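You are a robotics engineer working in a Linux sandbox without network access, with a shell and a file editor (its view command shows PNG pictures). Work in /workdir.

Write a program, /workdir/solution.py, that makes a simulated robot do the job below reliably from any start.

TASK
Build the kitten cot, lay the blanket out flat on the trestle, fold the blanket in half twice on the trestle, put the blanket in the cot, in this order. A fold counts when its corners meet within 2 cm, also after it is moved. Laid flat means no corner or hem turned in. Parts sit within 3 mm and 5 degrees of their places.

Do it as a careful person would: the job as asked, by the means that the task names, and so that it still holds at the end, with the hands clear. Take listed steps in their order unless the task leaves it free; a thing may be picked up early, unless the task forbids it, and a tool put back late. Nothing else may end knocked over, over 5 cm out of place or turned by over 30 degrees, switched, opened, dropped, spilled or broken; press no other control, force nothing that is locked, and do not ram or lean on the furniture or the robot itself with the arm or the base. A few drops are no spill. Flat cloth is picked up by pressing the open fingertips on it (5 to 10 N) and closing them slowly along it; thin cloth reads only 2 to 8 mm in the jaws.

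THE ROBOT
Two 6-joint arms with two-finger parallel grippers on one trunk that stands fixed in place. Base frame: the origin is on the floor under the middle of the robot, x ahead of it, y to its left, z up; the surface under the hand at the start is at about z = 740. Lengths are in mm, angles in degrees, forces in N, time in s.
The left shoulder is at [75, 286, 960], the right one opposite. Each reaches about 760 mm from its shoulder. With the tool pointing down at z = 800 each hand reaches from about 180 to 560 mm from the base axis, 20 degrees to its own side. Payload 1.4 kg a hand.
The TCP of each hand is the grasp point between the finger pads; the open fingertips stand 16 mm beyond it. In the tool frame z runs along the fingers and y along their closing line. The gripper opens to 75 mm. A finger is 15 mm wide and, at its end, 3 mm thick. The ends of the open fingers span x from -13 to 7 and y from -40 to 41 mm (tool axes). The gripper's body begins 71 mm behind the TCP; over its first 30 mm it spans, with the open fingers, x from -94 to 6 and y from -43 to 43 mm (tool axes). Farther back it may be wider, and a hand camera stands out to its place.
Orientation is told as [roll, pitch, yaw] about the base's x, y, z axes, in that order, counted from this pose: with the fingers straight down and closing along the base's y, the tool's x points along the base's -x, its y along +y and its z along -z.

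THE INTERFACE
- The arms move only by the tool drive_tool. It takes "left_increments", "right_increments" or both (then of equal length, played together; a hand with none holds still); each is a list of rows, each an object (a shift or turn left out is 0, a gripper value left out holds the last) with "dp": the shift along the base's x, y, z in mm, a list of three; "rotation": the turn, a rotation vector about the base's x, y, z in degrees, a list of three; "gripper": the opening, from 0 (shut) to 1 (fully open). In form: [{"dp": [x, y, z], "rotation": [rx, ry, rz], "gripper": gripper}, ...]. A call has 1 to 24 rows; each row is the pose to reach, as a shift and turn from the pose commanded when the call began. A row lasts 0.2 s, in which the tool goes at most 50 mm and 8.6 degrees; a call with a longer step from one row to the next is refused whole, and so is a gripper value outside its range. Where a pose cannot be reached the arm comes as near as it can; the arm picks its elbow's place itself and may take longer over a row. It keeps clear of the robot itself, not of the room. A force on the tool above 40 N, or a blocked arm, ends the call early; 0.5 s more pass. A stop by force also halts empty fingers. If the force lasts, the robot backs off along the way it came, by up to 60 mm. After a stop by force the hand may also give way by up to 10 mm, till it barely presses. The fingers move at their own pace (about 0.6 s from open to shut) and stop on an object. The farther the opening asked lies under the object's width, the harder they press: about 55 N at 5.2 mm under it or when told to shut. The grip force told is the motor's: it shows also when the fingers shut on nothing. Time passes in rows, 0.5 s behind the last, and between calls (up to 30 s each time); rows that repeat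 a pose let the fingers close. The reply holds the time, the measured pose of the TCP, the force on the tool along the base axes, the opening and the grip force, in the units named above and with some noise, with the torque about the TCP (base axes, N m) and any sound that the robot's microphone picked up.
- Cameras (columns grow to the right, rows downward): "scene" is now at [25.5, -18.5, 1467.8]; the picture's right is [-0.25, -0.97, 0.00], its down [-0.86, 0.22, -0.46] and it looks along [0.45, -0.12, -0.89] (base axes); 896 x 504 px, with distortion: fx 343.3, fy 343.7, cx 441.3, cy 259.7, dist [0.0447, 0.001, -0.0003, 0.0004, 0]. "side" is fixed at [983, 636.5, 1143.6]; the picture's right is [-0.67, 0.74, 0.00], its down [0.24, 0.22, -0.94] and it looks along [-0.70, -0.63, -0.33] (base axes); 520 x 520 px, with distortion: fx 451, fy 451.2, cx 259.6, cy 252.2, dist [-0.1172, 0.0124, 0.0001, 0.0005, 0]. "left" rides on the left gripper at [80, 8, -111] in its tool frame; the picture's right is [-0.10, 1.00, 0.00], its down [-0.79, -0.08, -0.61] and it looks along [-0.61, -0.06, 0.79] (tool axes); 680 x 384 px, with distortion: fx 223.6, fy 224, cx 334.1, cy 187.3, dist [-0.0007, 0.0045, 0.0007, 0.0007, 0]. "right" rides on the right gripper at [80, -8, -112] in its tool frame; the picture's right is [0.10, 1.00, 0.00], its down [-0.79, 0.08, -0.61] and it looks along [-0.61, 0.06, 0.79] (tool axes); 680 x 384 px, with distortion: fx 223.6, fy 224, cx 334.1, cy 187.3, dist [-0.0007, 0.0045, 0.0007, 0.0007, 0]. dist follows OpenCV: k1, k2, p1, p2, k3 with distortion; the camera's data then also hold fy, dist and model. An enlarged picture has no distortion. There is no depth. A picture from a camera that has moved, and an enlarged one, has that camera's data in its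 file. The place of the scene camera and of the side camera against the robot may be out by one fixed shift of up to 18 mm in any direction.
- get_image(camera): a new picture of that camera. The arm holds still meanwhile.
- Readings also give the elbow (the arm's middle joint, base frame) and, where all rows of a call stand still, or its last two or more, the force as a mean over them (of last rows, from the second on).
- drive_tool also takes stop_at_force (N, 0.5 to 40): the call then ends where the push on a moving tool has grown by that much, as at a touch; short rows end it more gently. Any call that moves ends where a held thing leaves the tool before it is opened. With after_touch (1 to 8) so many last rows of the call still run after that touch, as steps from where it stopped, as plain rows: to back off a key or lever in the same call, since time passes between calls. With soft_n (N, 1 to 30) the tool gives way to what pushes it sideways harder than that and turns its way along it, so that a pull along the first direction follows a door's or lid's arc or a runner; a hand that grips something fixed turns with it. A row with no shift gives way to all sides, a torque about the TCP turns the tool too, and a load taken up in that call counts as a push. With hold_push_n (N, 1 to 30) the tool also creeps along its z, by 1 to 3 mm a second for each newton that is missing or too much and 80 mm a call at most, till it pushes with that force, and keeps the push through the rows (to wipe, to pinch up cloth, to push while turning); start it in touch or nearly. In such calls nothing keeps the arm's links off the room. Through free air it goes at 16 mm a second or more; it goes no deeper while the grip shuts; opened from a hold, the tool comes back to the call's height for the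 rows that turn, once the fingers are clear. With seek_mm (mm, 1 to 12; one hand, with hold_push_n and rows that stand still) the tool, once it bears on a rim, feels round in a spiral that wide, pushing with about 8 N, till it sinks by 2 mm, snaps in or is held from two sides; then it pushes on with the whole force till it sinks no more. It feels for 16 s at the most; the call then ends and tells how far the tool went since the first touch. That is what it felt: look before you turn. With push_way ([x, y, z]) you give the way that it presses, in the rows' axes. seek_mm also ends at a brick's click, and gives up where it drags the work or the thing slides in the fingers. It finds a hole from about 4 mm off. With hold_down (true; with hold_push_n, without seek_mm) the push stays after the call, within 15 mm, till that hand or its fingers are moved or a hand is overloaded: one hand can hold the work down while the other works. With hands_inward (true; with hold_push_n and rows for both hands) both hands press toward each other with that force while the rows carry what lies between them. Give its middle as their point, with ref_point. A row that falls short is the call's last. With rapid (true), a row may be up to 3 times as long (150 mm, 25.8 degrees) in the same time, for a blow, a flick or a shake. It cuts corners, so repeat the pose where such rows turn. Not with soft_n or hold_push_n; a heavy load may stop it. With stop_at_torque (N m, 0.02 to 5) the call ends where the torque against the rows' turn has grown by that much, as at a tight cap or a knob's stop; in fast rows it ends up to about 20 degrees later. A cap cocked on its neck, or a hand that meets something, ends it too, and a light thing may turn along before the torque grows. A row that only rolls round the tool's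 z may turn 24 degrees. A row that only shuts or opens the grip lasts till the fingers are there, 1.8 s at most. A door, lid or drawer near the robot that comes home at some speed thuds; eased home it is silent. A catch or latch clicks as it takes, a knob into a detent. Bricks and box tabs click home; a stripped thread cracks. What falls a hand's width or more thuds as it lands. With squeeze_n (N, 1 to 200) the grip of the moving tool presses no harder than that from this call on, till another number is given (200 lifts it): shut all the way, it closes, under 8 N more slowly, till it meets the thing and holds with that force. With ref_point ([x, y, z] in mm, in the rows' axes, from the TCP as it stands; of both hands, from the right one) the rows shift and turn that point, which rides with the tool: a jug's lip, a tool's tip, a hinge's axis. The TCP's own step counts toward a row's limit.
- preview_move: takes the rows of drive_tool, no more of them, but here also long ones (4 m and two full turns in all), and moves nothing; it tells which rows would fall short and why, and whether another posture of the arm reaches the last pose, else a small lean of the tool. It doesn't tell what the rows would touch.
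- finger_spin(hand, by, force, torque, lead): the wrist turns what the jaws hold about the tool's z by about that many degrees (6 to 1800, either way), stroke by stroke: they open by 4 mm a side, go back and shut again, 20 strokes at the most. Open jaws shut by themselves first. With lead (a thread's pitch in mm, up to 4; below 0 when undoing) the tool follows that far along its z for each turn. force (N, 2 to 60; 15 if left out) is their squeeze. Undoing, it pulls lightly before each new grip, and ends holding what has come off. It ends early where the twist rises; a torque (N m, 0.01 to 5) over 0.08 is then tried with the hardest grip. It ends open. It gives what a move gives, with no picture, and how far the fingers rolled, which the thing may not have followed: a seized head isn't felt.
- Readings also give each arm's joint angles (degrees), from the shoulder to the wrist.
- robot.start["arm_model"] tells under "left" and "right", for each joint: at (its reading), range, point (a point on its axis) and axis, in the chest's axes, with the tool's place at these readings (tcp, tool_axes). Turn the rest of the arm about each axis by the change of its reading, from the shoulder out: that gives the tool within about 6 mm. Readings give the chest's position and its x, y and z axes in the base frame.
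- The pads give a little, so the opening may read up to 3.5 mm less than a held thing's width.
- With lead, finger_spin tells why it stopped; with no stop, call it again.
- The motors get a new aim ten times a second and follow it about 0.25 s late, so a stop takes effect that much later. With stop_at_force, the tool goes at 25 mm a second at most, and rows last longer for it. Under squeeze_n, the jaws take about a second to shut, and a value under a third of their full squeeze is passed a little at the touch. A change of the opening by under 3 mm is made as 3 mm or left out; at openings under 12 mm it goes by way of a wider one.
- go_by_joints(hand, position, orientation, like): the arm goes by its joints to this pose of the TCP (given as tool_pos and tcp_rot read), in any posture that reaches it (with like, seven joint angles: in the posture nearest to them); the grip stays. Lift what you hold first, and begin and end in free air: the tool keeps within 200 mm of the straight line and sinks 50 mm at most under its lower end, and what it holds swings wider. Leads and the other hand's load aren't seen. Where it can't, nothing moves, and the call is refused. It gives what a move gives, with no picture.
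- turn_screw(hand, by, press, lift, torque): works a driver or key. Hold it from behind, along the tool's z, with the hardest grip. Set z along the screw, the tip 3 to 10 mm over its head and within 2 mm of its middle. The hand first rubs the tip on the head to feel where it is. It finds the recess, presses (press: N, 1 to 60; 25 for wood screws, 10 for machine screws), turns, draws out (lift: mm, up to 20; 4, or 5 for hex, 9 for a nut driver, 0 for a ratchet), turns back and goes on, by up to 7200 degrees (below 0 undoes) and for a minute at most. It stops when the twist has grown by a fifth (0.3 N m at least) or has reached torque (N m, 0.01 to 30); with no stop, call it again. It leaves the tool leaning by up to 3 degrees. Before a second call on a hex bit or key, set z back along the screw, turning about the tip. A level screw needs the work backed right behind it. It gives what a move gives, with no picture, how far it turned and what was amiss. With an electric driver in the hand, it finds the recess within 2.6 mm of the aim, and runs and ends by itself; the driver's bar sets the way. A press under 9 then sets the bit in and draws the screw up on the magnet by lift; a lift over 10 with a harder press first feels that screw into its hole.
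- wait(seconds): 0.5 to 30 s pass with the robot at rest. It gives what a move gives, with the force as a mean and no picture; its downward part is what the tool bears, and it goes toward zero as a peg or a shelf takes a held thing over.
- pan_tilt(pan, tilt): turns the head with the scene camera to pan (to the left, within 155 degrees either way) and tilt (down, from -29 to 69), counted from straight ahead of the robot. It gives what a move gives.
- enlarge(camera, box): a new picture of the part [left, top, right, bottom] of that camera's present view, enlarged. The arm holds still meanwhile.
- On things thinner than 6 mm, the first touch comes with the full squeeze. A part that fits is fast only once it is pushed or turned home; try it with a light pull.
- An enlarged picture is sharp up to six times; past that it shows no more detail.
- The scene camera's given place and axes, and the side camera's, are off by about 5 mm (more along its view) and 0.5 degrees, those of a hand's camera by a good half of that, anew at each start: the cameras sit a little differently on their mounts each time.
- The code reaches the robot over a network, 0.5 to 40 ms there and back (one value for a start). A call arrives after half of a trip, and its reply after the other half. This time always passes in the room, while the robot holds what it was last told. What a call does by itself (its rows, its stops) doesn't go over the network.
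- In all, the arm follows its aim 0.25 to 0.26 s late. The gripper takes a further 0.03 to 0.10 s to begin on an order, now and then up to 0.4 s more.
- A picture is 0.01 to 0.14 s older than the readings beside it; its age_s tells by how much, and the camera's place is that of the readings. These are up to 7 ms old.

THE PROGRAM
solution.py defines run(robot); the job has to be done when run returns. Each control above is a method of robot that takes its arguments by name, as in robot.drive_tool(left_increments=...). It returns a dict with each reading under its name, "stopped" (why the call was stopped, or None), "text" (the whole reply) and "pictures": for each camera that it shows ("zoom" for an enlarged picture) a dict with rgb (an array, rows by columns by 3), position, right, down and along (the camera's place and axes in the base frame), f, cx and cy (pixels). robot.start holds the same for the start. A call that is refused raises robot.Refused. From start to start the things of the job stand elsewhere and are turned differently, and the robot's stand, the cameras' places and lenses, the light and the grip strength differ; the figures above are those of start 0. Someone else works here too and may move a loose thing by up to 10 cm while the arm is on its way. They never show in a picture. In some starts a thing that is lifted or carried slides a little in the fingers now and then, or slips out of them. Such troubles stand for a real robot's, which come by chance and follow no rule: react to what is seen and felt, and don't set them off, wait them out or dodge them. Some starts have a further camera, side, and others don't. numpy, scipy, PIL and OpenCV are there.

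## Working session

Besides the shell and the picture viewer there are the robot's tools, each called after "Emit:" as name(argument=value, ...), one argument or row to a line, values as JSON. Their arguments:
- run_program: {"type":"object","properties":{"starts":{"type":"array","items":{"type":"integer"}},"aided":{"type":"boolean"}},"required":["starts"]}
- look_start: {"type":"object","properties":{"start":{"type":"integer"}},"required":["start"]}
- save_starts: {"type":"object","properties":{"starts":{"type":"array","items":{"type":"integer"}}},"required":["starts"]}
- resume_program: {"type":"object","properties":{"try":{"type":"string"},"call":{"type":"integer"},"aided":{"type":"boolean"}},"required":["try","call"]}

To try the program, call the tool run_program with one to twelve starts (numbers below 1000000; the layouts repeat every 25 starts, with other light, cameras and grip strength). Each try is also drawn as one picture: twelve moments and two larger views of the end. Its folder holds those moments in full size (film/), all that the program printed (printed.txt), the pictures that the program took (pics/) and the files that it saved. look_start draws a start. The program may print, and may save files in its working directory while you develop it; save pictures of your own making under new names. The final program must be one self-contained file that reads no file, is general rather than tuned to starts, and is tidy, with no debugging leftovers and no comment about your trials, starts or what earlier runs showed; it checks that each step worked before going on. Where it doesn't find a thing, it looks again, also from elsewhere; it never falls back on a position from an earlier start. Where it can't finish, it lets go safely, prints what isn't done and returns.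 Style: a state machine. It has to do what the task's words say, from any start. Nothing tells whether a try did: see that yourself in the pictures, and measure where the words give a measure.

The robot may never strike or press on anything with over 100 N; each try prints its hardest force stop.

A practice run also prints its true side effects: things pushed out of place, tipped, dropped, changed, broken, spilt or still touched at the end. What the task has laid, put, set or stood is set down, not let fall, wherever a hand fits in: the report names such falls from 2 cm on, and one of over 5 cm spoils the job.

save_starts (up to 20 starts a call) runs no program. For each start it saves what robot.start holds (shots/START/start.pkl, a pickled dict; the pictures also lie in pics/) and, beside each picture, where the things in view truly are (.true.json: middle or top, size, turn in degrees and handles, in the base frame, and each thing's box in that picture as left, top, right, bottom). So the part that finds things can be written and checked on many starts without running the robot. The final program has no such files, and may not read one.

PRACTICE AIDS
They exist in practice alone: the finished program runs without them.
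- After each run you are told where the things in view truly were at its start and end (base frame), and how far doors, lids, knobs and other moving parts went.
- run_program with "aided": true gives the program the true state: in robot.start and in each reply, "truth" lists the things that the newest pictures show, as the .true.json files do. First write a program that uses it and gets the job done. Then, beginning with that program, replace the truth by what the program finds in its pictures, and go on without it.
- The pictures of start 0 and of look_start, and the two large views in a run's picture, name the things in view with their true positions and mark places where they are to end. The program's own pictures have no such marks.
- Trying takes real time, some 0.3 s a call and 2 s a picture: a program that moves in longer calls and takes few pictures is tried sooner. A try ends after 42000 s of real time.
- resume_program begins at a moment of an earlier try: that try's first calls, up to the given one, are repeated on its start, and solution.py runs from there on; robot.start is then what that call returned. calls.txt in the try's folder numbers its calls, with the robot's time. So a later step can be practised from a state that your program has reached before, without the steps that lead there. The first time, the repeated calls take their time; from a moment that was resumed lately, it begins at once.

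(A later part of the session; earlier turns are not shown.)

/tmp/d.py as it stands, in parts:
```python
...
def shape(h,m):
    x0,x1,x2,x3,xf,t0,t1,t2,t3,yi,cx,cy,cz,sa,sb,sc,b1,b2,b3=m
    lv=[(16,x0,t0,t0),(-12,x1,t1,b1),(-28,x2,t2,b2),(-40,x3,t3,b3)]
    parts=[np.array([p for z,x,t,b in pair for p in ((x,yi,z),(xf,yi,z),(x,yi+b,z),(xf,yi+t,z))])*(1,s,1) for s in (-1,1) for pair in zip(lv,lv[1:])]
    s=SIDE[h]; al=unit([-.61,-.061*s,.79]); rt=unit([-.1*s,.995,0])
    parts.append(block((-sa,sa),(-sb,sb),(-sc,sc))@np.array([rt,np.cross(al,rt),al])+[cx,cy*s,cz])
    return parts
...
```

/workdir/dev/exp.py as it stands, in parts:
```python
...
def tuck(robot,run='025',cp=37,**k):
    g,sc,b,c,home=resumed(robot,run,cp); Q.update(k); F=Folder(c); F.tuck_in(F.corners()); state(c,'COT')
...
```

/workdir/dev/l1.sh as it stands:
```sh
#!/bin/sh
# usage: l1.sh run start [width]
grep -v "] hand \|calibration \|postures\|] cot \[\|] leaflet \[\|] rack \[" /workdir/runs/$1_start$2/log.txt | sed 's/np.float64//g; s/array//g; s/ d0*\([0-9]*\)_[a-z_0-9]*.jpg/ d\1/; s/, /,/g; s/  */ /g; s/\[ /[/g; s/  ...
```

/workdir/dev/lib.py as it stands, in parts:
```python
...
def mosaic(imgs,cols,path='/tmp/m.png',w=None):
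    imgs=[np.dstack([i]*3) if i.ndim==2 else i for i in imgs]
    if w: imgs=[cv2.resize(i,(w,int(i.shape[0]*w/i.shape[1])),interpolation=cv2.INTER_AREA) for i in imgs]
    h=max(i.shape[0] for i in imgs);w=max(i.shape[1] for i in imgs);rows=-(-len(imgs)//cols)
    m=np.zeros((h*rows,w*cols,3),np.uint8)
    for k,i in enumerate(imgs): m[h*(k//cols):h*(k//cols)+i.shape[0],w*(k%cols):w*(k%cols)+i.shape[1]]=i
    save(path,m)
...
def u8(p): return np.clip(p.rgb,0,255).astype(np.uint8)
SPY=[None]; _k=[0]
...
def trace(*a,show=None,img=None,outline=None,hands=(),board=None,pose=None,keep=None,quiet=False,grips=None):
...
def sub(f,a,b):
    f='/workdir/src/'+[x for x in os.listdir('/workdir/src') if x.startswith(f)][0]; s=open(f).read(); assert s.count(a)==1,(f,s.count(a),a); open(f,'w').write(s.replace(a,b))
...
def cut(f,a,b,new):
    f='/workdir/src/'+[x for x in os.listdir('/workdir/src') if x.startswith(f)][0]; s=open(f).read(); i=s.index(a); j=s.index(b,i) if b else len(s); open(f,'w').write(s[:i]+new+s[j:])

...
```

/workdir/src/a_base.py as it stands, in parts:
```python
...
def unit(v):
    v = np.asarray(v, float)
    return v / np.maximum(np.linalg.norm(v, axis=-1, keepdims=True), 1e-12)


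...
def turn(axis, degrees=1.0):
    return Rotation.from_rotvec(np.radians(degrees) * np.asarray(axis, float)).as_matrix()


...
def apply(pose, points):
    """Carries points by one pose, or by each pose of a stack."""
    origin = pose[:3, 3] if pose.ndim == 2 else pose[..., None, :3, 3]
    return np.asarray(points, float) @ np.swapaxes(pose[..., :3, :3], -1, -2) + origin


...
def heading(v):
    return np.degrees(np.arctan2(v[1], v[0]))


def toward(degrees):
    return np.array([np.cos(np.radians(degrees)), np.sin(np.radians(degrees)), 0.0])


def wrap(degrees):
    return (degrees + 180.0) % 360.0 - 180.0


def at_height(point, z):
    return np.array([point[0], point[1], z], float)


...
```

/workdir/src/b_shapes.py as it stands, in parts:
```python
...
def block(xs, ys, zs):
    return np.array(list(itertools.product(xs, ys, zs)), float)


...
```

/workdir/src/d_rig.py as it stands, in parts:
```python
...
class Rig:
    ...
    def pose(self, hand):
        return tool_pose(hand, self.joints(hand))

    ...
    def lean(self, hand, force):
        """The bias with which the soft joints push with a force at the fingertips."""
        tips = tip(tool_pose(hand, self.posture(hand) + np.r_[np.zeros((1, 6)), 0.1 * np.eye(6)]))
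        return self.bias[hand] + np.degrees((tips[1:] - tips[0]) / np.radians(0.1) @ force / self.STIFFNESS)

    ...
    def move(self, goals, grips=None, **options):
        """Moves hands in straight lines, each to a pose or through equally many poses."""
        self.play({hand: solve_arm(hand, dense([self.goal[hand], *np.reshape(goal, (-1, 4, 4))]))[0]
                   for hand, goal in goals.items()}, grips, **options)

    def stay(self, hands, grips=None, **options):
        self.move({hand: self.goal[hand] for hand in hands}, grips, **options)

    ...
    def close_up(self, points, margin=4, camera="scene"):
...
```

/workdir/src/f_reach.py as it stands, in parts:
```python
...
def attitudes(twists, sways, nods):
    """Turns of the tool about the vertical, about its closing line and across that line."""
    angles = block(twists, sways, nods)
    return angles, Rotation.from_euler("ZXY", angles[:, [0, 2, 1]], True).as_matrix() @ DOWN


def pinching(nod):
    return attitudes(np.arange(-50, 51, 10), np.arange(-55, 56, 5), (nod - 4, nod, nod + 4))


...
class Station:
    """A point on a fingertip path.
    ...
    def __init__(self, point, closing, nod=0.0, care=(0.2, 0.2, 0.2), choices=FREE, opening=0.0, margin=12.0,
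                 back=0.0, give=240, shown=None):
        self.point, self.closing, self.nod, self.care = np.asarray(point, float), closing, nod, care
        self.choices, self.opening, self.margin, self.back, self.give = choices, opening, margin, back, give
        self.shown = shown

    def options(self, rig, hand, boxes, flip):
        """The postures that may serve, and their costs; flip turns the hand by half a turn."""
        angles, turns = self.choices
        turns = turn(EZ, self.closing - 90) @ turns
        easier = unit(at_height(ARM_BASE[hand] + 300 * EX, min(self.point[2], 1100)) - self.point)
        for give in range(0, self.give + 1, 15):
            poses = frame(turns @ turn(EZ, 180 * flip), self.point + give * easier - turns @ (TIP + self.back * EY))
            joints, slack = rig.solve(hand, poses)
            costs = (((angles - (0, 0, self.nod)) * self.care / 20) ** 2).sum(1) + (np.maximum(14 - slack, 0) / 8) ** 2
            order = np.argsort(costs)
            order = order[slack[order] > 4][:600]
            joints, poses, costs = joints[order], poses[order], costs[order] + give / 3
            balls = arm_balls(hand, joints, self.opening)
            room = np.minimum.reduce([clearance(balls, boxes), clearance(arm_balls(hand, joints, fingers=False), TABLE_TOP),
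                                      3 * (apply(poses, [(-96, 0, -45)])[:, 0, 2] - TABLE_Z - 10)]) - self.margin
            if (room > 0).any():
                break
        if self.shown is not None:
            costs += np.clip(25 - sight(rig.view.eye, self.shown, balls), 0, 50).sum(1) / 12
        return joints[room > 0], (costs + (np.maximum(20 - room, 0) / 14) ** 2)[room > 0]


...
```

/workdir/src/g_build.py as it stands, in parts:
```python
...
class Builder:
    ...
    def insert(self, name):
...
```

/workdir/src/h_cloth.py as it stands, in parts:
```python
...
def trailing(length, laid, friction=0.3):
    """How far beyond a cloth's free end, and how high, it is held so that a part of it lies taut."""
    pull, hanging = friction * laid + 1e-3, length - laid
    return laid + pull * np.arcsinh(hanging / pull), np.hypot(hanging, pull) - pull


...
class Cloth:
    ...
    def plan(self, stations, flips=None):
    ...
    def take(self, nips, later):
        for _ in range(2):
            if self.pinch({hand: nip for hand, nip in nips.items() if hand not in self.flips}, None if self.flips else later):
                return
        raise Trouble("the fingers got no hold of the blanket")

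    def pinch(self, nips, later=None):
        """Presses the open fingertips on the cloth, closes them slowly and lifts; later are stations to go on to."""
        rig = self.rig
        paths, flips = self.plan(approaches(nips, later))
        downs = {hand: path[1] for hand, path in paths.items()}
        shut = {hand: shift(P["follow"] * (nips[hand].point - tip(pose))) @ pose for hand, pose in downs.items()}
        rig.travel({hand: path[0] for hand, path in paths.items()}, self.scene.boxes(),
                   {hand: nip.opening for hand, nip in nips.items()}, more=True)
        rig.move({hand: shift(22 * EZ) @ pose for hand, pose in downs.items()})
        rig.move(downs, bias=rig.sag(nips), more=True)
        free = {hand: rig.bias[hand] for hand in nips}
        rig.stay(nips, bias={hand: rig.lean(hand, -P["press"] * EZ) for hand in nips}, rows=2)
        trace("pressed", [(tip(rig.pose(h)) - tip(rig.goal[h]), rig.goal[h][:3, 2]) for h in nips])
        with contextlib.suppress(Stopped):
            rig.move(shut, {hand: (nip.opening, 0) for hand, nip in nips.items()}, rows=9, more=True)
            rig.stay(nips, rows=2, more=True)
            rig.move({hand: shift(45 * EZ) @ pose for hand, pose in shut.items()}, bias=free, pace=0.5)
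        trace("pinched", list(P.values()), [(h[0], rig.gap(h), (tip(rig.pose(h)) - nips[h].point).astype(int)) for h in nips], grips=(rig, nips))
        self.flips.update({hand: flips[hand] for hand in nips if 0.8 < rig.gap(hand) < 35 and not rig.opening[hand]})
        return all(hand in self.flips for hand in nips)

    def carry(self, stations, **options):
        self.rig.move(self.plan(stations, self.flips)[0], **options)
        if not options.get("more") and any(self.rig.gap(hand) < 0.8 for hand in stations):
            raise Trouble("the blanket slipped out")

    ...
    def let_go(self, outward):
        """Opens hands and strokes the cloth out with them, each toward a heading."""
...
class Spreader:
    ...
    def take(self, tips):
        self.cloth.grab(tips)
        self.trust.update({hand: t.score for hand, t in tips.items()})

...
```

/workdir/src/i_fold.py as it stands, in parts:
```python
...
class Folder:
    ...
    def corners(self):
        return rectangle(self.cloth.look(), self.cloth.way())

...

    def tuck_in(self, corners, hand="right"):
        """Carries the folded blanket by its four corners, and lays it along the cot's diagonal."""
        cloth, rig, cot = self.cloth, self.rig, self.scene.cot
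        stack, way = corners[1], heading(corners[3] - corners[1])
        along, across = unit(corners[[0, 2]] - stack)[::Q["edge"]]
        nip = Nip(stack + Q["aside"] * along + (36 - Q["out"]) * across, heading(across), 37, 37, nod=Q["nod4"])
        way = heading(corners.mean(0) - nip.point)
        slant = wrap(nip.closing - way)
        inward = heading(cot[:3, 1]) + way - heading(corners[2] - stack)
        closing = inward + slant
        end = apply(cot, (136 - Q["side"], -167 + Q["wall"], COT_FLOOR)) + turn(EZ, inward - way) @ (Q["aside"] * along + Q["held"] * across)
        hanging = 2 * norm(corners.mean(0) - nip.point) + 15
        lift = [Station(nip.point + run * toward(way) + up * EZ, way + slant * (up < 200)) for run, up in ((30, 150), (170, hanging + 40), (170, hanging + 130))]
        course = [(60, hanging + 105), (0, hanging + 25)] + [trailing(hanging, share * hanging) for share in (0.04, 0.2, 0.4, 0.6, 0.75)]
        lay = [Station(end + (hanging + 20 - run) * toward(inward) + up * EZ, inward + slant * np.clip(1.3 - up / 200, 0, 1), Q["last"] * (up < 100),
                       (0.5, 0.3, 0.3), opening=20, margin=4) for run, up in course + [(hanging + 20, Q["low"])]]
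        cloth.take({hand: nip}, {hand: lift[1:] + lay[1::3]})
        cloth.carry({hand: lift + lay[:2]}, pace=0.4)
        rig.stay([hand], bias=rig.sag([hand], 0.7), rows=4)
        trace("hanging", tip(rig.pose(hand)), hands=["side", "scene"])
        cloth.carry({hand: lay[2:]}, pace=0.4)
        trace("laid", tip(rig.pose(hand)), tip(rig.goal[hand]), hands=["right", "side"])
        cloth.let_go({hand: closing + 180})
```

View /tmp/m2.png

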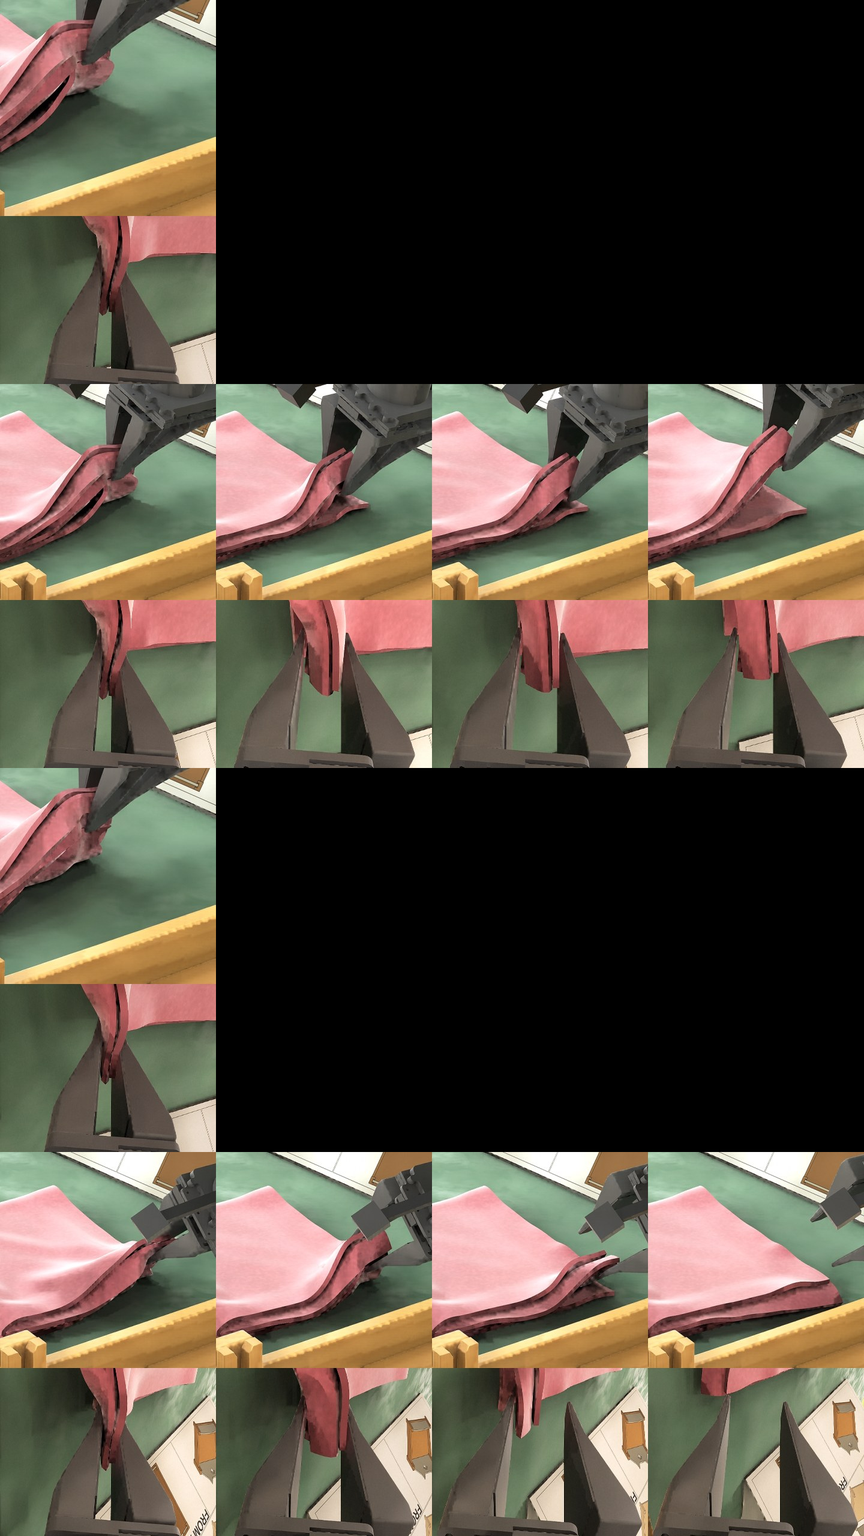

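View /tmp/m.png

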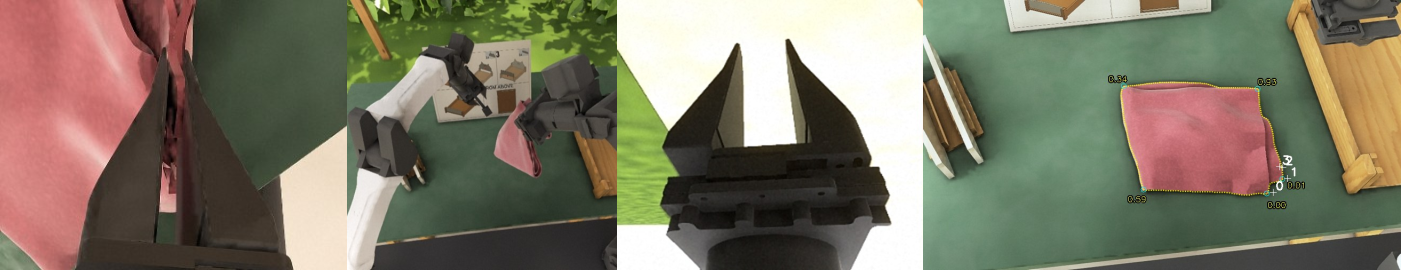

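```bash
cd /workdir && python3 - <<'EOF'
import sys; sys.path.insert(0,'dev')
from lib import *
cut('i','    def tuck_in',None,'''    def tuck_in(self, corners, hand="right"):
        """Carries the folded blanket by its four corners, and lays it along the cot's diagonal."""
        cloth, rig, cot = self.cloth, self.rig, self.scene.cot
        stack, way, face = corners[1], heading(corners[3] - corners[1]), Q["face"]
        along, across = unit(corners[[0, 2]] - stack)[::Q["edge"]]
        nip = Nip(stack + Q["aside"] * along + (36 - Q["out"]) * across, heading(across), 37, 37, (3, 1.5, 4), nod=Q["nod4"])
        slant = wrap(nip.closing - way)
        inward = heading(cot[:3, 1]) + face * np.degrees(np.arctan2(SHORT, LONG))
        held = turn(EZ, -way) @ (Q["aside"] * along + Q["held"] * across) * (1, face, 1)
        end = apply(cot, (face * (136 - Q["side"]), -167 + Q["wall"], COT_FLOOR)) + turn(EZ, inward) @ held
        hanging = DIAGONAL / 2 - 35
        lift = [Station(nip.point + run * toward(way) + up * EZ, way + slant * (up < 200), sway=Q["sway"] * slant * min(up / 200, 1))
                for run, up in ((30, 150), (170, hanging + 40), (170, hanging + 130))]
        course = [(40, hanging + 105), (0, hanging + 25)] + [trailing(hanging, share * hanging) for share in (0.04, 0.2, 0.4, 0.6, 0.75)]
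        lay = [Station(end + (hanging + Q["drag"] - run) * toward(inward) + up * EZ, inward + face * slant * np.clip(1.3 - up / 100, 0, 1) + 90 * (1 - face),
                       face * Q["last"] * (up < 150), (0.5, 0.3, 0.3), opening=20, margin=4, sway=Q["sway"] * slant * np.clip(up / 100 - 0.3, 0, 1))
               for run, up in course + [(hanging + Q["drag"], Q["low"])]]
        cloth.take({hand: nip}, {hand: lift[1:] + lay[1::3]})
        cloth.carry({hand: lift}, pace=0.4)
        trace("lift", img=film(cloth))
        cloth.carry({hand: lay[:2]}, pace=0.4)
        rig.stay([hand], bias=rig.sag([hand], 0.7), rows=4)
        trace("lift", img=film(cloth))
        for k in range(2, 8, 2):
            cloth.carry({hand: lay[k:k + 2]}, pace=0.4)
            trace("lift", img=film(cloth))
        trace("laid", tip(rig.pose(hand)), tip(rig.goal[hand]), hands=["right"])
        cloth.let_go({hand: inward + face * slant + 180})
''')
sub('i','last=15','last=15, face=1, sway=0, drag=20')
sub('f','''back=0.0, give=240, shown=None):''','''back=0.0, give=240, shown=None, sway=0.0):''')
sub('f','''        self.shown = shown''','''        self.shown, self.sway = shown, sway''')
sub('f','''(0, 0, self.nod)''','''(0, self.sway, self.nod)''')
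# sign check of sway
a,t=attitudes([0],[30],[0]); print(t[0][:,2])
EOF
cat >> dev/lib.py <<'EOF'
def film(c,hand='right'):
    t=tip(c.rig.pose(hand)); m=(t+at_height(SPY[0].T['blanket']['centre'] if t[2]>1100 and t[1]>-250 else c.scene.cot[:3,3],770))/2
    p=c.rig.close_up(m+block((-190,190),(-190,190),[0]),0); return cv2.resize(u8(p),(p.size[0]*270//p.size[1],270),interpolation=cv2.INTER_AREA)
EOF
cat > dev/tk.py <<'EOF'
import sys,glob,os; sys.path.insert(0,'/workdir/dev')
from lib import *
rows=[]
for r in sys.argv[1:]:
  for d in sorted(glob.glob(f'/workdir/runs/{r}'+('' if '_' in r else '_*'))):
    os.system(f"/workdir/dev/l1.sh {r[:3]} {d.split('start')[1]} 260 | grep -v 's blanket\\|^END\\|zoom d\\|lift d'")
    fs=sorted(glob.glob(f'{d}/d*_lift.jpg'))+[x for k in ('blanket',) for x in sorted(glob.glob(f'{d}/d*_{k}.jpg'))[-1:]]
    ims=[np.array(Image.open(f)) for f in fs]; ims=[cv2.resize(i,(i.shape[1]*270//i.shape[0],270),interpolation=cv2.INTER_AREA) for i in ims]
    rows.append(np.concatenate([i[:,max(i.shape[1]//2-165,0):i.shape[1]//2+165] for i in ims],1))
mosaic(rows,1)
EOF
```

```text
[-0.5  0.  -0.9]
```

```bash
cd /workdir && cat > dev/queue.txt <<'EOF'
tuck(robot,sway=1)
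tuck(robot,face=-1,sway=1)
EOF
```

```text
(no output)
```

Emit:
resume_program(
  try="025_start1",
  call=114,
  aided=true,
)

```text
start 1: the program ran to its end; ended at 261 s after 15 calls; force stops 0; side effects: kb blanket is still touched; picture: runs/044_start1/film.png
truly, at the start (base frame, mm): headboard middle [470.0, 336.0, 820.0], turned 25.0 degrees; footboard middle [492.0, 290.0, 781.0], turned 25.0 degrees; blanket middle [458.0, -65.0, 763.0], its own corners [[430.0, 16.0, 743.0], [577.0, 16.0, 752.0], [407.0, -172.0, 749.0], [282.0, -104.0, 743.0]], 25% lying open; trestle top [580.0, -50.0, 740.0], turned -90.0 degrees; cot top [435.0, -470.0, 768.0], turned -90.0 degrees; board rack middle [481.0, 313.0, 753.0], turned 25.0 degrees; kitten cot middle [435.0, -470.0, 782.0], turned -90.0 degrees
truly, at the end (base frame, mm): headboard middle [470.0, 336.0, 820.0], turned 25.0 degrees; footboard middle [492.0, 290.0, 781.0], turned 25.0 degrees; blanket middle [434.0, -109.0, 751.0], its own corners [[520.0, -216.0, 776.0], [509.0, -224.0, 743.0], [516.0, -211.0, 745.0], [514.0, -207.0, 743.0]], 25% lying open; trestle top [580.0, -50.0, 740.0], turned -90.0 degrees; cot top [441.0, -517.0, 768.0], turned -91.0 degrees; kitten cot middle [441.0, -517.0, 782.0], turned -91.0 degrees; cot leaflet middle [759.0, -4.0, 873.0], turned -89.0 degrees
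```

Emit:
resume_program(
  try="025_start1",
  call=114,
  aided=true,
)

```text
start 1: the program ran to its end; ended at 289 s after 32 calls; force stops 0; side effects: none; picture: runs/045_start1/film.png
truly, at the start (base frame, mm): headboard middle [470.0, 336.0, 820.0], turned 25.0 degrees; footboard middle [492.0, 290.0, 781.0], turned 25.0 degrees; blanket middle [458.0, -65.0, 763.0], its own corners [[430.0, 16.0, 743.0], [577.0, 16.0, 752.0], [407.0, -172.0, 749.0], [282.0, -104.0, 743.0]], 25% lying open; trestle top [580.0, -50.0, 740.0], turned -90.0 degrees; cot top [435.0, -470.0, 768.0], turned -90.0 degrees; board rack middle [481.0, 313.0, 753.0], turned 25.0 degrees; kitten cot middle [435.0, -470.0, 782.0], turned -90.0 degrees
truly, at the end (base frame, mm): headboard middle [470.0, 336.0, 820.0], turned 25.0 degrees; footboard middle [492.0, 290.0, 781.0], turned 25.0 degrees; blanket middle [466.0, -520.0, 785.0], its own corners [[302.0, -429.0, 771.0], [291.0, -434.0, 775.0], [329.0, -426.0, 794.0], [513.0, -650.0, 775.0]], 28% lying open; trestle top [580.0, -50.0, 740.0], turned -90.0 degrees; cot top [441.0, -517.0, 768.0], turned -91.0 degrees; kitten cot middle [441.0, -517.0, 782.0], turned -91.0 degrees
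```

```bash
cd /workdir && python3 dev/tk.py 044 045
```

```text
BEGIN Sun Jan 3 14:07:03 2027 tuck(robot,sway=1)
5 246s pressed [(([-0. ,-2.4,-2.5]),([-0. , 0.3,-1.]))] 
 # 6 drive_tool 249.6 ['stopped in row 6 (right hand): the held thing left the tool; the commanded pose is now the measured one']
7 250s stand left True ((0.0),(0.0)) 
8 251s stand right True ((1.7916472867169024),(0.3120621956521326)) 
9 251s pinched [44,16,8,0.5,0,12,5] [('r',23.0,([-1, 4, 9]))] CORNER [[-16,-11,0],[-17,-16,4],[-19,-14,18],[-7,-10,37]] d2
11 256s pressed [(([-0.7,-2. , 0.6]),([-0. , 0.3,-1.]))] 
 # 12 drive_tool 259.1 ['stopped in row 6 (right hand): the held thing left the tool; the commanded pose is now the measured one']
13 259s stand left True ((0.0),(0.0)) 
14 260s stand right True ((1.5811388300841556),(0.13754425182191468)) 
15 260s pinched [44,16,8,0.5,0,12,5] [('r',25.0,([-1,-1,10]))] CORNER [[-10,-10,-7],[-14,-12,-5],[-27,-5,-7],[-19,-16,25]] d3
EXC Trouble('the fingers got no hold of the blanket') [('run',5),('<module>',1),('tuck',51),('tuck_in',114),('take',101)]
BEGIN Sun Jan 3 14:08:40 2027 tuck(robot,face=-1,sway=1)
5 246s pressed [(([0.4,-1.5,-2.5]),([-0. , 0.3,-1.]))] 
 # 6 drive_tool 249.7 ['stopped in row 6 (right hand): the held thing left the tool; the commanded pose is now the measured one']
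7 251s stand left True ((0.1414213562373266),(0.09999999999999949)) 
8 251s stand right True ((1.4352700094407598),(0.20000000000000057)) 
9 251s pinched [44,16,8,0.5,0,12,5] [('r',23.0,([-1, 3, 9]))] CORNER [[-17,-13,3],[-16,-13,7],[-18,-14,17],[-7,-11,38]] d2
11 256s pressed [(([0.4,-1.6, 0.1]),([-0. , 0.3,-1.]))] 
13 262s pinched [44,16,8,0.5,0,12,5] [('r',9.6,([-3, 0,39]))] CORNER [[-16,-4,-9],[-8,-18,-3],[-14,-13,36],[-30,-23,-36]] d3
27 286s laid [369.9 -443.5 795.2] [354.5 -434.4 794.] TRUE [[376,-452,833],[386,-446,786],[380,-436,790],[511,-650,773]] 0.24 d9
FOLDCOT [167 313 136 337] [183,-225,54] [221,-217,35] [210,-222,31] max 309
```

View /tmp/m.png

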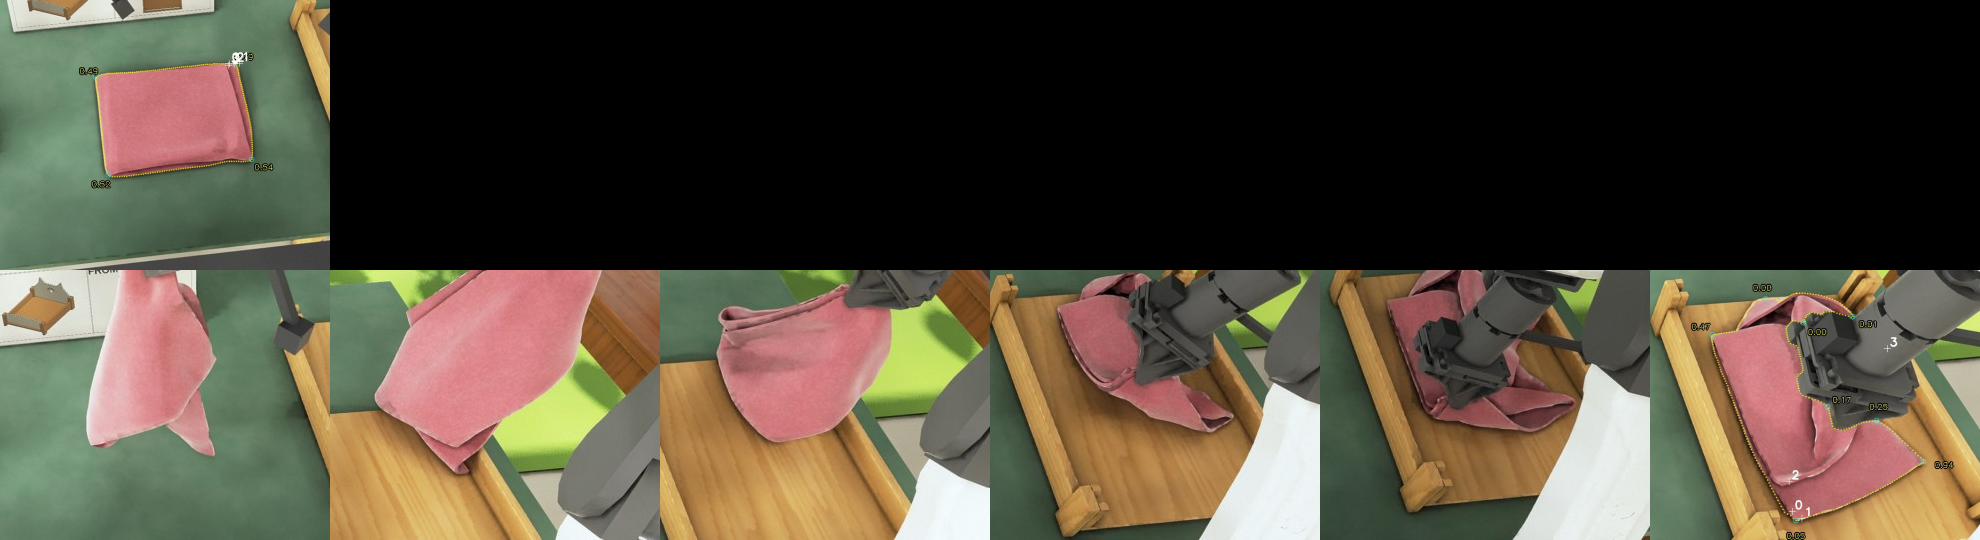

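```bash
cd /workdir && python3 - <<'EOF'
import sys; sys.path.insert(0,'dev')
from lib import *
sub('h','''            rig.move(shut, {hand: (nip.opening, 0) for hand, nip in nips.items()}, rows=9, more=True)
            rig.stay(nips, rows=2, more=True)
            rig.move(''','''            rig.move(shut, {hand: (nip.opening, 0) for hand, nip in nips.items()}, rows=9)
        with contextlib.suppress(Stopped):
            if any(rig.opening[hand] for hand in nips):
                rig.move(shut, dict.fromkeys(nips, 0), bias=pressing)
        with contextlib.suppress(Stopped):
            rig.move(''')
sub('h','''        rig.stay(nips, bias={hand: rig.lean(hand, -P["press"] * EZ) for hand in nips}, rows=2)
''','''        pressing = {hand: rig.lean(hand, -P["press"] * EZ) for hand in nips}
        rig.stay(nips, bias=pressing, rows=2)
''')
EOF
cat > dev/queue.txt <<'EOF'
tuck(robot,sway=1)
tuck(robot,face=-1,sway=1)
EOF
```

```text
(no output)
```

Emit:
resume_program(
  try="025_start1",
  call=114,
  aided=true,
)

```text
start 1: the program ran to its end; ended at 280 s after 30 calls; force stops 0; side effects: none; picture: runs/046_start1/film.png
truly, at the start (base frame, mm): headboard middle [470.0, 336.0, 820.0], turned 25.0 degrees; footboard middle [492.0, 290.0, 781.0], turned 25.0 degrees; blanket middle [458.0, -65.0, 763.0], its own corners [[430.0, 16.0, 743.0], [577.0, 16.0, 752.0], [407.0, -172.0, 749.0], [282.0, -104.0, 743.0]], 25% lying open; trestle top [580.0, -50.0, 740.0], turned -90.0 degrees; cot top [435.0, -470.0, 768.0], turned -90.0 degrees; board rack middle [481.0, 313.0, 753.0], turned 25.0 degrees; kitten cot middle [435.0, -470.0, 782.0], turned -90.0 degrees
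truly, at the end (base frame, mm): headboard middle [470.0, 336.0, 820.0], turned 25.0 degrees; footboard middle [492.0, 290.0, 781.0], turned 25.0 degrees; blanket middle [441.0, -510.0, 782.0], its own corners [[325.0, -593.0, 790.0], [305.0, -594.0, 778.0], [304.0, -598.0, 772.0], [319.0, -606.0, 771.0]], 25% lying open; trestle top [580.0, -50.0, 740.0], turned -90.0 degrees; cot top [441.0, -517.0, 768.0], turned -91.0 degrees; kitten cot middle [441.0, -517.0, 782.0], turned -91.0 degrees
```

Emit:
resume_program(
  try="025_start1",
  call=114,
  aided=true,
)

```text
start 1: the program ran to its end; ended at 282 s after 30 calls; force stops 0; side effects: none; picture: runs/047_start1/film.png
truly, at the start (base frame, mm): headboard middle [470.0, 336.0, 820.0], turned 25.0 degrees; footboard middle [492.0, 290.0, 781.0], turned 25.0 degrees; blanket middle [458.0, -65.0, 763.0], its own corners [[430.0, 16.0, 743.0], [577.0, 16.0, 752.0], [407.0, -172.0, 749.0], [282.0, -104.0, 743.0]], 25% lying open; trestle top [580.0, -50.0, 740.0], turned -90.0 degrees; cot top [435.0, -470.0, 768.0], turned -90.0 degrees; board rack middle [481.0, 313.0, 753.0], turned 25.0 degrees; kitten cot middle [435.0, -470.0, 782.0], turned -90.0 degrees
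truly, at the end (base frame, mm): headboard middle [470.0, 336.0, 820.0], turned 25.0 degrees; footboard middle [492.0, 290.0, 781.0], turned 25.0 degrees; blanket middle [450.0, -515.0, 783.0], its own corners [[313.0, -424.0, 785.0], [328.0, -441.0, 816.0], [332.0, -431.0, 808.0], [362.0, -428.0, 794.0]], 25% lying open; trestle top [580.0, -50.0, 740.0], turned -90.0 degrees; cot top [441.0, -517.0, 768.0], turned -91.0 degrees; kitten cot middle [441.0, -517.0, 782.0], turned -91.0 degrees
```

```bash
cd /workdir && python3 dev/tk.py 046 047
```

```text
BEGIN Sun Jan 3 14:11:55 2027 tuck(robot,sway=1)
5 246s pressed [(([-2.9,-0.3,-2.2]),([-0. , 0.3,-1.]))] 
 # 6 drive_tool 249.4 ['stopped in row 6 (right hand): the held thing left the tool; the commanded pose is now the measured one']
7 250s stand left True ((0.0),(0.0)) 
8 251s stand right True ((0.8544003745317678),(0.3282514358299541)) 
11 254s pinched [44,16,8,0.5,0,12,5] [('r',9.3,([-5, 5,39]))] CORNER [[-9,-15,2],[-10,-17,6],[-13,-17,15],[-12,-16,37]] d2
25 276s laid [357.2 -578.1 795.7] [352.8 -577.7 794.] TRUE [[362,-600,828],[356,-599,812],[356,-600,802],[356,-597,799]] 0.23 d8
FOLDCOT [192 286 229 267] [15,-9,32] [13,-13,38] [-7,-13,50] max 21
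BEGIN Sun Jan 3 14:14:48 2027 tuck(robot,face=-1,sway=1)
5 246s pressed [(([-0.1,-2.3,-2.3]),([-0. , 0.3,-1.]))] 
 # 6 drive_tool 249.4 ['stopped in row 6 (right hand): the held thing left the tool; the commanded pose is now the measured one']
7 250s stand left True ((0.09999999999999787),(0.0)) 
8 251s stand right True ((1.9874606914351505),(0.24099969251562978)) 
11 254s pinched [44,16,8,0.5,0,12,5] [('r',8.6,([-4, 3,39]))] CORNER [[-9,-15,2],[-9,-16,4],[-13,-14,18],[-11,-11,35]] d2
25 278s laid [370.1 -443. 795.4] [354.5 -434.4 794.] TRUE [[374,-450,831],[381,-441,820],[381,-436,802],[380,-437,799]] 0.23 d8
FOLDCOT [216 299 63 254] [30,-6,68] [36,3,76] [46,-18,45] max 49
```

View /tmp/m.png

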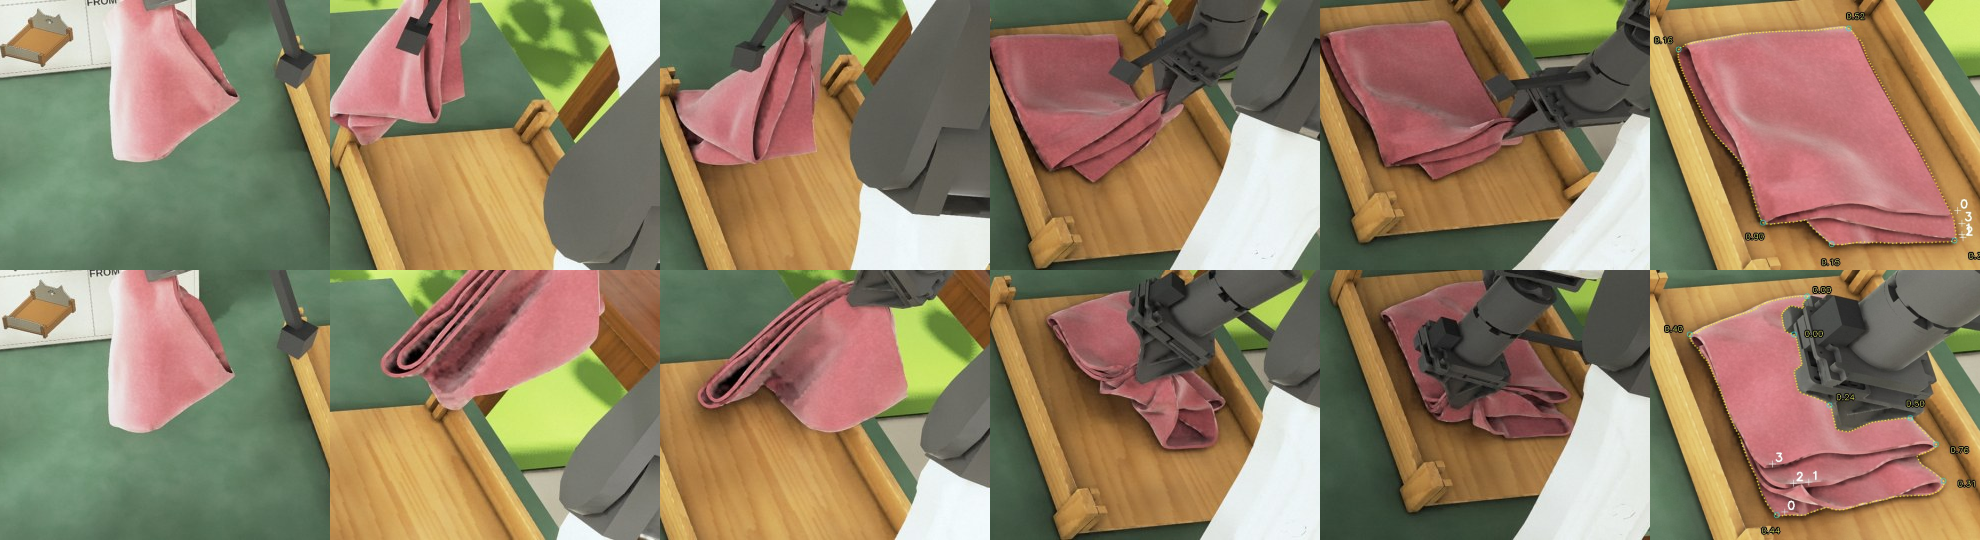

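```bash
cd /workdir && python3 - <<'EOF'
import sys; sys.path.insert(0,'dev')
from lib import *
cut('i','    def tuck_in',None,'''    def tuck_in(self, corners, hand="right"):
        """Carries the folded blanket by its four corners, and lays it along the cot's diagonal."""
        cloth, rig, cot = self.cloth, self.rig, self.scene.cot
        stack, way = corners[1], heading(corners[3] - corners[1])
        along, across = unit(corners[[0, 2]] - stack)
        nip = Nip(stack + Q["aside"] * along + (36 - Q["out"]) * across, heading(across), 37, 37, (3, 1.5, 4), nod=Q["nod4"])
        slant, closing = np.degrees(np.arctan2(SHORT, LONG)), heading(cot[:3, 1])
        end = apply(cot, (136 - Q["side"] - Q["aside"], -167 + Q["wall"], COT_FLOOR))
        hanging = DIAGONAL / 2 - 35
        lift = [Station(nip.point + run * toward(way) + up * EZ, way - slant * (up < 200), sway=-Q["sway"] * slant * min(up / 200, 1))
                for run, up in ((30, 150), (170, hanging + 40), (170, hanging + 130))]
        course = [(40, hanging + 105), (0, hanging + 25)] + [trailing(hanging, share * hanging) for share in (0.04, 0.2, 0.4, 0.6, 0.75)]
        lay = [Station(end + (hanging + Q["drag"] - run) * toward(closing + slant) + up * EZ, closing + slant * np.clip(up / 100 - 0.3, 0, 1),
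                       Q["last"] * (up < 150), (0.5, 0.3, 0.3), opening=20, margin=4, sway=-Q["sway"] * slant * np.clip(up / 100 - 0.3, 0, 1))
               for run, up in course + [(hanging + Q["drag"], Q["low"])]]
        cloth.take({hand: nip}, {hand: lift[1:] + lay[1::3]})
        cloth.carry({hand: lift + lay[:2]}, pace=0.4)
        rig.stay([hand], bias=rig.sag([hand], 0.7), rows=4)
        trace("lift", img=film(cloth))
        for k in range(2, 8, 3):
            cloth.carry({hand: lay[k:k + 3]}, pace=0.4)
            trace("lift", img=film(cloth))
        self.unpinch(hand, end, closing)

    def unpinch(self, hand, point, closing):
        """Presses the held layers down at a point and lets their ends unroll while the inner finger keeps them there."""
        cloth, rig = self.cloth, self.rig
        path = cloth.plan({hand: [Station(point + up * EZ, closing, nod, (1, 1, 2), pinching(nod), opening, 1, opening / 2, 0)
                                  for up, nod, opening in ((8, Q["last"], 10), (8, Q["open"], Q["wide"]), (70, Q["open"], Q["wide"]), (130, 0, 60))]},
                          cloth.flips)[0][hand]
        free = rig.sag([hand])
        rig.move({hand: path[0]}, bias=free, more=True)
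        rig.stay([hand], bias={hand: rig.lean(hand, -Q["press"] * EZ)}, rows=2)
        trace("laid", tip(rig.pose(hand)), tip(rig.goal[hand]), hands=["right"])
        cloth.flips = {}
        rig.move({hand: path[1]}, {hand: (10, Q["wide"])}, rows=8)
        trace("laid", tip(rig.pose(hand)), tip(rig.goal[hand]), hands=["right"])
        rig.move({hand: path[2:]}, bias=free, pace=0.4)
''')
sub('i','wall=30','wall=85')
sub('i','face=1, sway=0','sway=1, open=-15, wide=70, press=5')
s=open('dev/tk.py').read()
s=s.replace("""+[x for k in ('blanket',)""","""+sorted(glob.glob(f'{d}/d*_laid.jpg'))[-2:]+[x for k in ('blanket',)""")
open('dev/tk.py','w').write(s)
EOF
cat > dev/queue.txt <<'EOF'
tuck(robot)
tuck(robot,sway=0)
tuck(robot,sway=1.6,aside=36,side=22,drag=40)
EOF
```

```text
(no output)
```

Emit:
resume_program(
  try="025_start1",
  call=114,
  aided=true,
)

```text
start 1: the program ran to its end; ended at 279 s after 26 calls; force stops 0; side effects: none; picture: runs/048_start1/film.png
truly, at the start (base frame, mm): headboard middle [470.0, 336.0, 820.0], turned 25.0 degrees; footboard middle [492.0, 290.0, 781.0], turned 25.0 degrees; blanket middle [458.0, -65.0, 763.0], its own corners [[430.0, 16.0, 743.0], [577.0, 16.0, 752.0], [407.0, -172.0, 749.0], [282.0, -104.0, 743.0]], 25% lying open; trestle top [580.0, -50.0, 740.0], turned -90.0 degrees; cot top [435.0, -470.0, 768.0], turned -90.0 degrees; board rack middle [481.0, 313.0, 753.0], turned 25.0 degrees; kitten cot middle [435.0, -470.0, 782.0], turned -90.0 degrees
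truly, at the end (base frame, mm): headboard middle [470.0, 336.0, 820.0], turned 25.0 degrees; footboard middle [492.0, 290.0, 781.0], turned 25.0 degrees; blanket middle [446.0, -514.0, 781.0], its own corners [[325.0, -592.0, 791.0], [308.0, -592.0, 772.0], [316.0, -602.0, 773.0], [328.0, -605.0, 771.0]], 25% lying open; trestle top [580.0, -50.0, 740.0], turned -90.0 degrees; cot top [441.0, -517.0, 768.0], turned -91.0 degrees; kitten cot middle [441.0, -517.0, 782.0], turned -91.0 degrees
```

Emit:
resume_program(
  try="025_start1",
  call=114,
  aided=true,
)

```text
start 1: the program ran to its end; ended at 279 s after 26 calls; force stops 0; side effects: none; picture: runs/049_start1/film.png
truly, at the start (base frame, mm): headboard middle [470.0, 336.0, 820.0], turned 25.0 degrees; footboard middle [492.0, 290.0, 781.0], turned 25.0 degrees; blanket middle [458.0, -65.0, 763.0], its own corners [[430.0, 16.0, 743.0], [577.0, 16.0, 752.0], [407.0, -172.0, 749.0], [282.0, -104.0, 743.0]], 25% lying open; trestle top [580.0, -50.0, 740.0], turned -90.0 degrees; cot top [435.0, -470.0, 768.0], turned -90.0 degrees; board rack middle [481.0, 313.0, 753.0], turned 25.0 degrees; kitten cot middle [435.0, -470.0, 782.0], turned -90.0 degrees
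truly, at the end (base frame, mm): headboard middle [470.0, 336.0, 820.0], turned 25.0 degrees; footboard middle [492.0, 290.0, 781.0], turned 25.0 degrees; blanket middle [438.0, -506.0, 783.0], its own corners [[325.0, -596.0, 804.0], [311.0, -598.0, 786.0], [334.0, -596.0, 776.0], [335.0, -595.0, 771.0]], 23% lying open; trestle top [580.0, -50.0, 740.0], turned -90.0 degrees; cot top [441.0, -517.0, 768.0], turned -91.0 degrees; kitten cot middle [441.0, -517.0, 782.0], turned -91.0 degrees
```

Emit:
resume_program(
  try="025_start1",
  call=114,
  aided=true,
)

```text
start 1: the program ran to its end; ended at 281 s after 29 calls; force stops 0; side effects: none; picture: runs/050_start1/film.png
truly, at the start (base frame, mm): headboard middle [470.0, 336.0, 820.0], turned 25.0 degrees; footboard middle [492.0, 290.0, 781.0], turned 25.0 degrees; blanket middle [458.0, -65.0, 763.0], its own corners [[430.0, 16.0, 743.0], [577.0, 16.0, 752.0], [407.0, -172.0, 749.0], [282.0, -104.0, 743.0]], 25% lying open; trestle top [580.0, -50.0, 740.0], turned -90.0 degrees; cot top [435.0, -470.0, 768.0], turned -90.0 degrees; board rack middle [481.0, 313.0, 753.0], turned 25.0 degrees; kitten cot middle [435.0, -470.0, 782.0], turned -90.0 degrees
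truly, at the end (base frame, mm): headboard middle [470.0, 336.0, 820.0], turned 25.0 degrees; footboard middle [492.0, 290.0, 781.0], turned 25.0 degrees; blanket middle [439.0, -536.0, 786.0], its own corners [[320.0, -606.0, 801.0], [306.0, -608.0, 780.0], [335.0, -618.0, 776.0], [334.0, -618.0, 771.0]], 22% lying open; trestle top [580.0, -50.0, 740.0], turned -90.0 degrees; cot top [441.0, -517.0, 768.0], turned -91.0 degrees; kitten cot middle [441.0, -517.0, 782.0], turned -91.0 degrees
```

```bash
cd /workdir && python3 dev/tk.py 048 049 050
```

```text
BEGIN Sun Jan 3 14:18:34 2027 tuck(robot)
5 246s pressed [(([0.1,-0.9,-2.7]),([-0. , 0.3,-1.]))] 
8 251s pinched [44,16,8,0.5,0,12,5] [('r',9.6,([-3, 5,39]))] CORNER [[-8,-8,4],[-9,-15,4],[-12,-13,18],[-10,-9,36]] d2
19 274s laid [356.2 -577.2 782.9] [350.7 -576. 775.] TRUE [[356,-597,815],[352,-597,804],[355,-598,787],[356,-591,787]] 0.24 d6
21 276s laid [328.9 -577.9 784.] [321.3 -575.7 782.7] TRUE [[339,-596,797],[320,-599,779],[327,-605,776],[337,-604,771]] 0.25 d7
FOLDCOT [196 279 218 258] [12,-3,33] [20,-13,32] [3,-13,51] max 23
BEGIN Sun Jan 3 14:21:41 2027 tuck(robot,sway=0)
5 246s pressed [(([-0.7,-1.5,-2.4]),([-0. , 0.3,-1.]))] 
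8 252s pinched [44,16,8,0.5,0,12,5] [('r',8.6,([-4, 2,38]))] CORNER [[-10,-15,1],[-10,-16,3],[-13,-13,17],[-12,-10,36]] d2
19 274s laid [351.3 -574.5 783.] [350.7 -576. 775.] TRUE [[353,-595,815],[350,-595,803],[352,-595,785],[353,-592,783]] 0.22 d6
21 276s laid [324.5 -575.8 784.9] [321.3 -575.7 782.7] TRUE [[344,-597,805],[324,-601,794],[344,-595,774],[345,-593,770]] 0.23 d7
FOLDCOT [169 285 221 260] [1,1,36] [24,-1,46] [10,-1,64] max 24
BEGIN Sun Jan 3 14:24:14 2027 tuck(robot,sway=1.6,aside=36,side=22,drag=40)
5 246s pressed [(([-1.3,-1.2,-2.5]),([-0. , 0.3,-1.]))] 
 # 6 drive_tool 250.2 ['stopped in row 7 (right hand): the held thing left the tool; the commanded pose is now the measured one']
7 250s stand left True ((0.0),(0.0)) 
8 251s stand right True ((2.4535688292770694),(0.316227729893633)) 
11 254s pinched [44,16,8,0.5,0,12,5] [('r',8.6,([-5, 4,40]))] CORNER [[-11,-26,4],[-16,-24,2],[-14,-22,21],[-11,-18,35]] d2
22 276s laid [353.3 -586.9 783.3] [350.6 -584. 775.] TRUE [[354,-611,817],[350,-612,807],[352,-616,790],[349,-613,783]] 0.21 d6
24 279s laid [326. -585.2 785.3] [321.2 -583.7 782.7] TRUE [[345,-611,809],[323,-614,798],[343,-617,776],[341,-617,771]] 0.22 d7
FOLDCOT [206 231 217 275] [-1,0,36] [29,-7,40] [15,-11,61] max 30
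```

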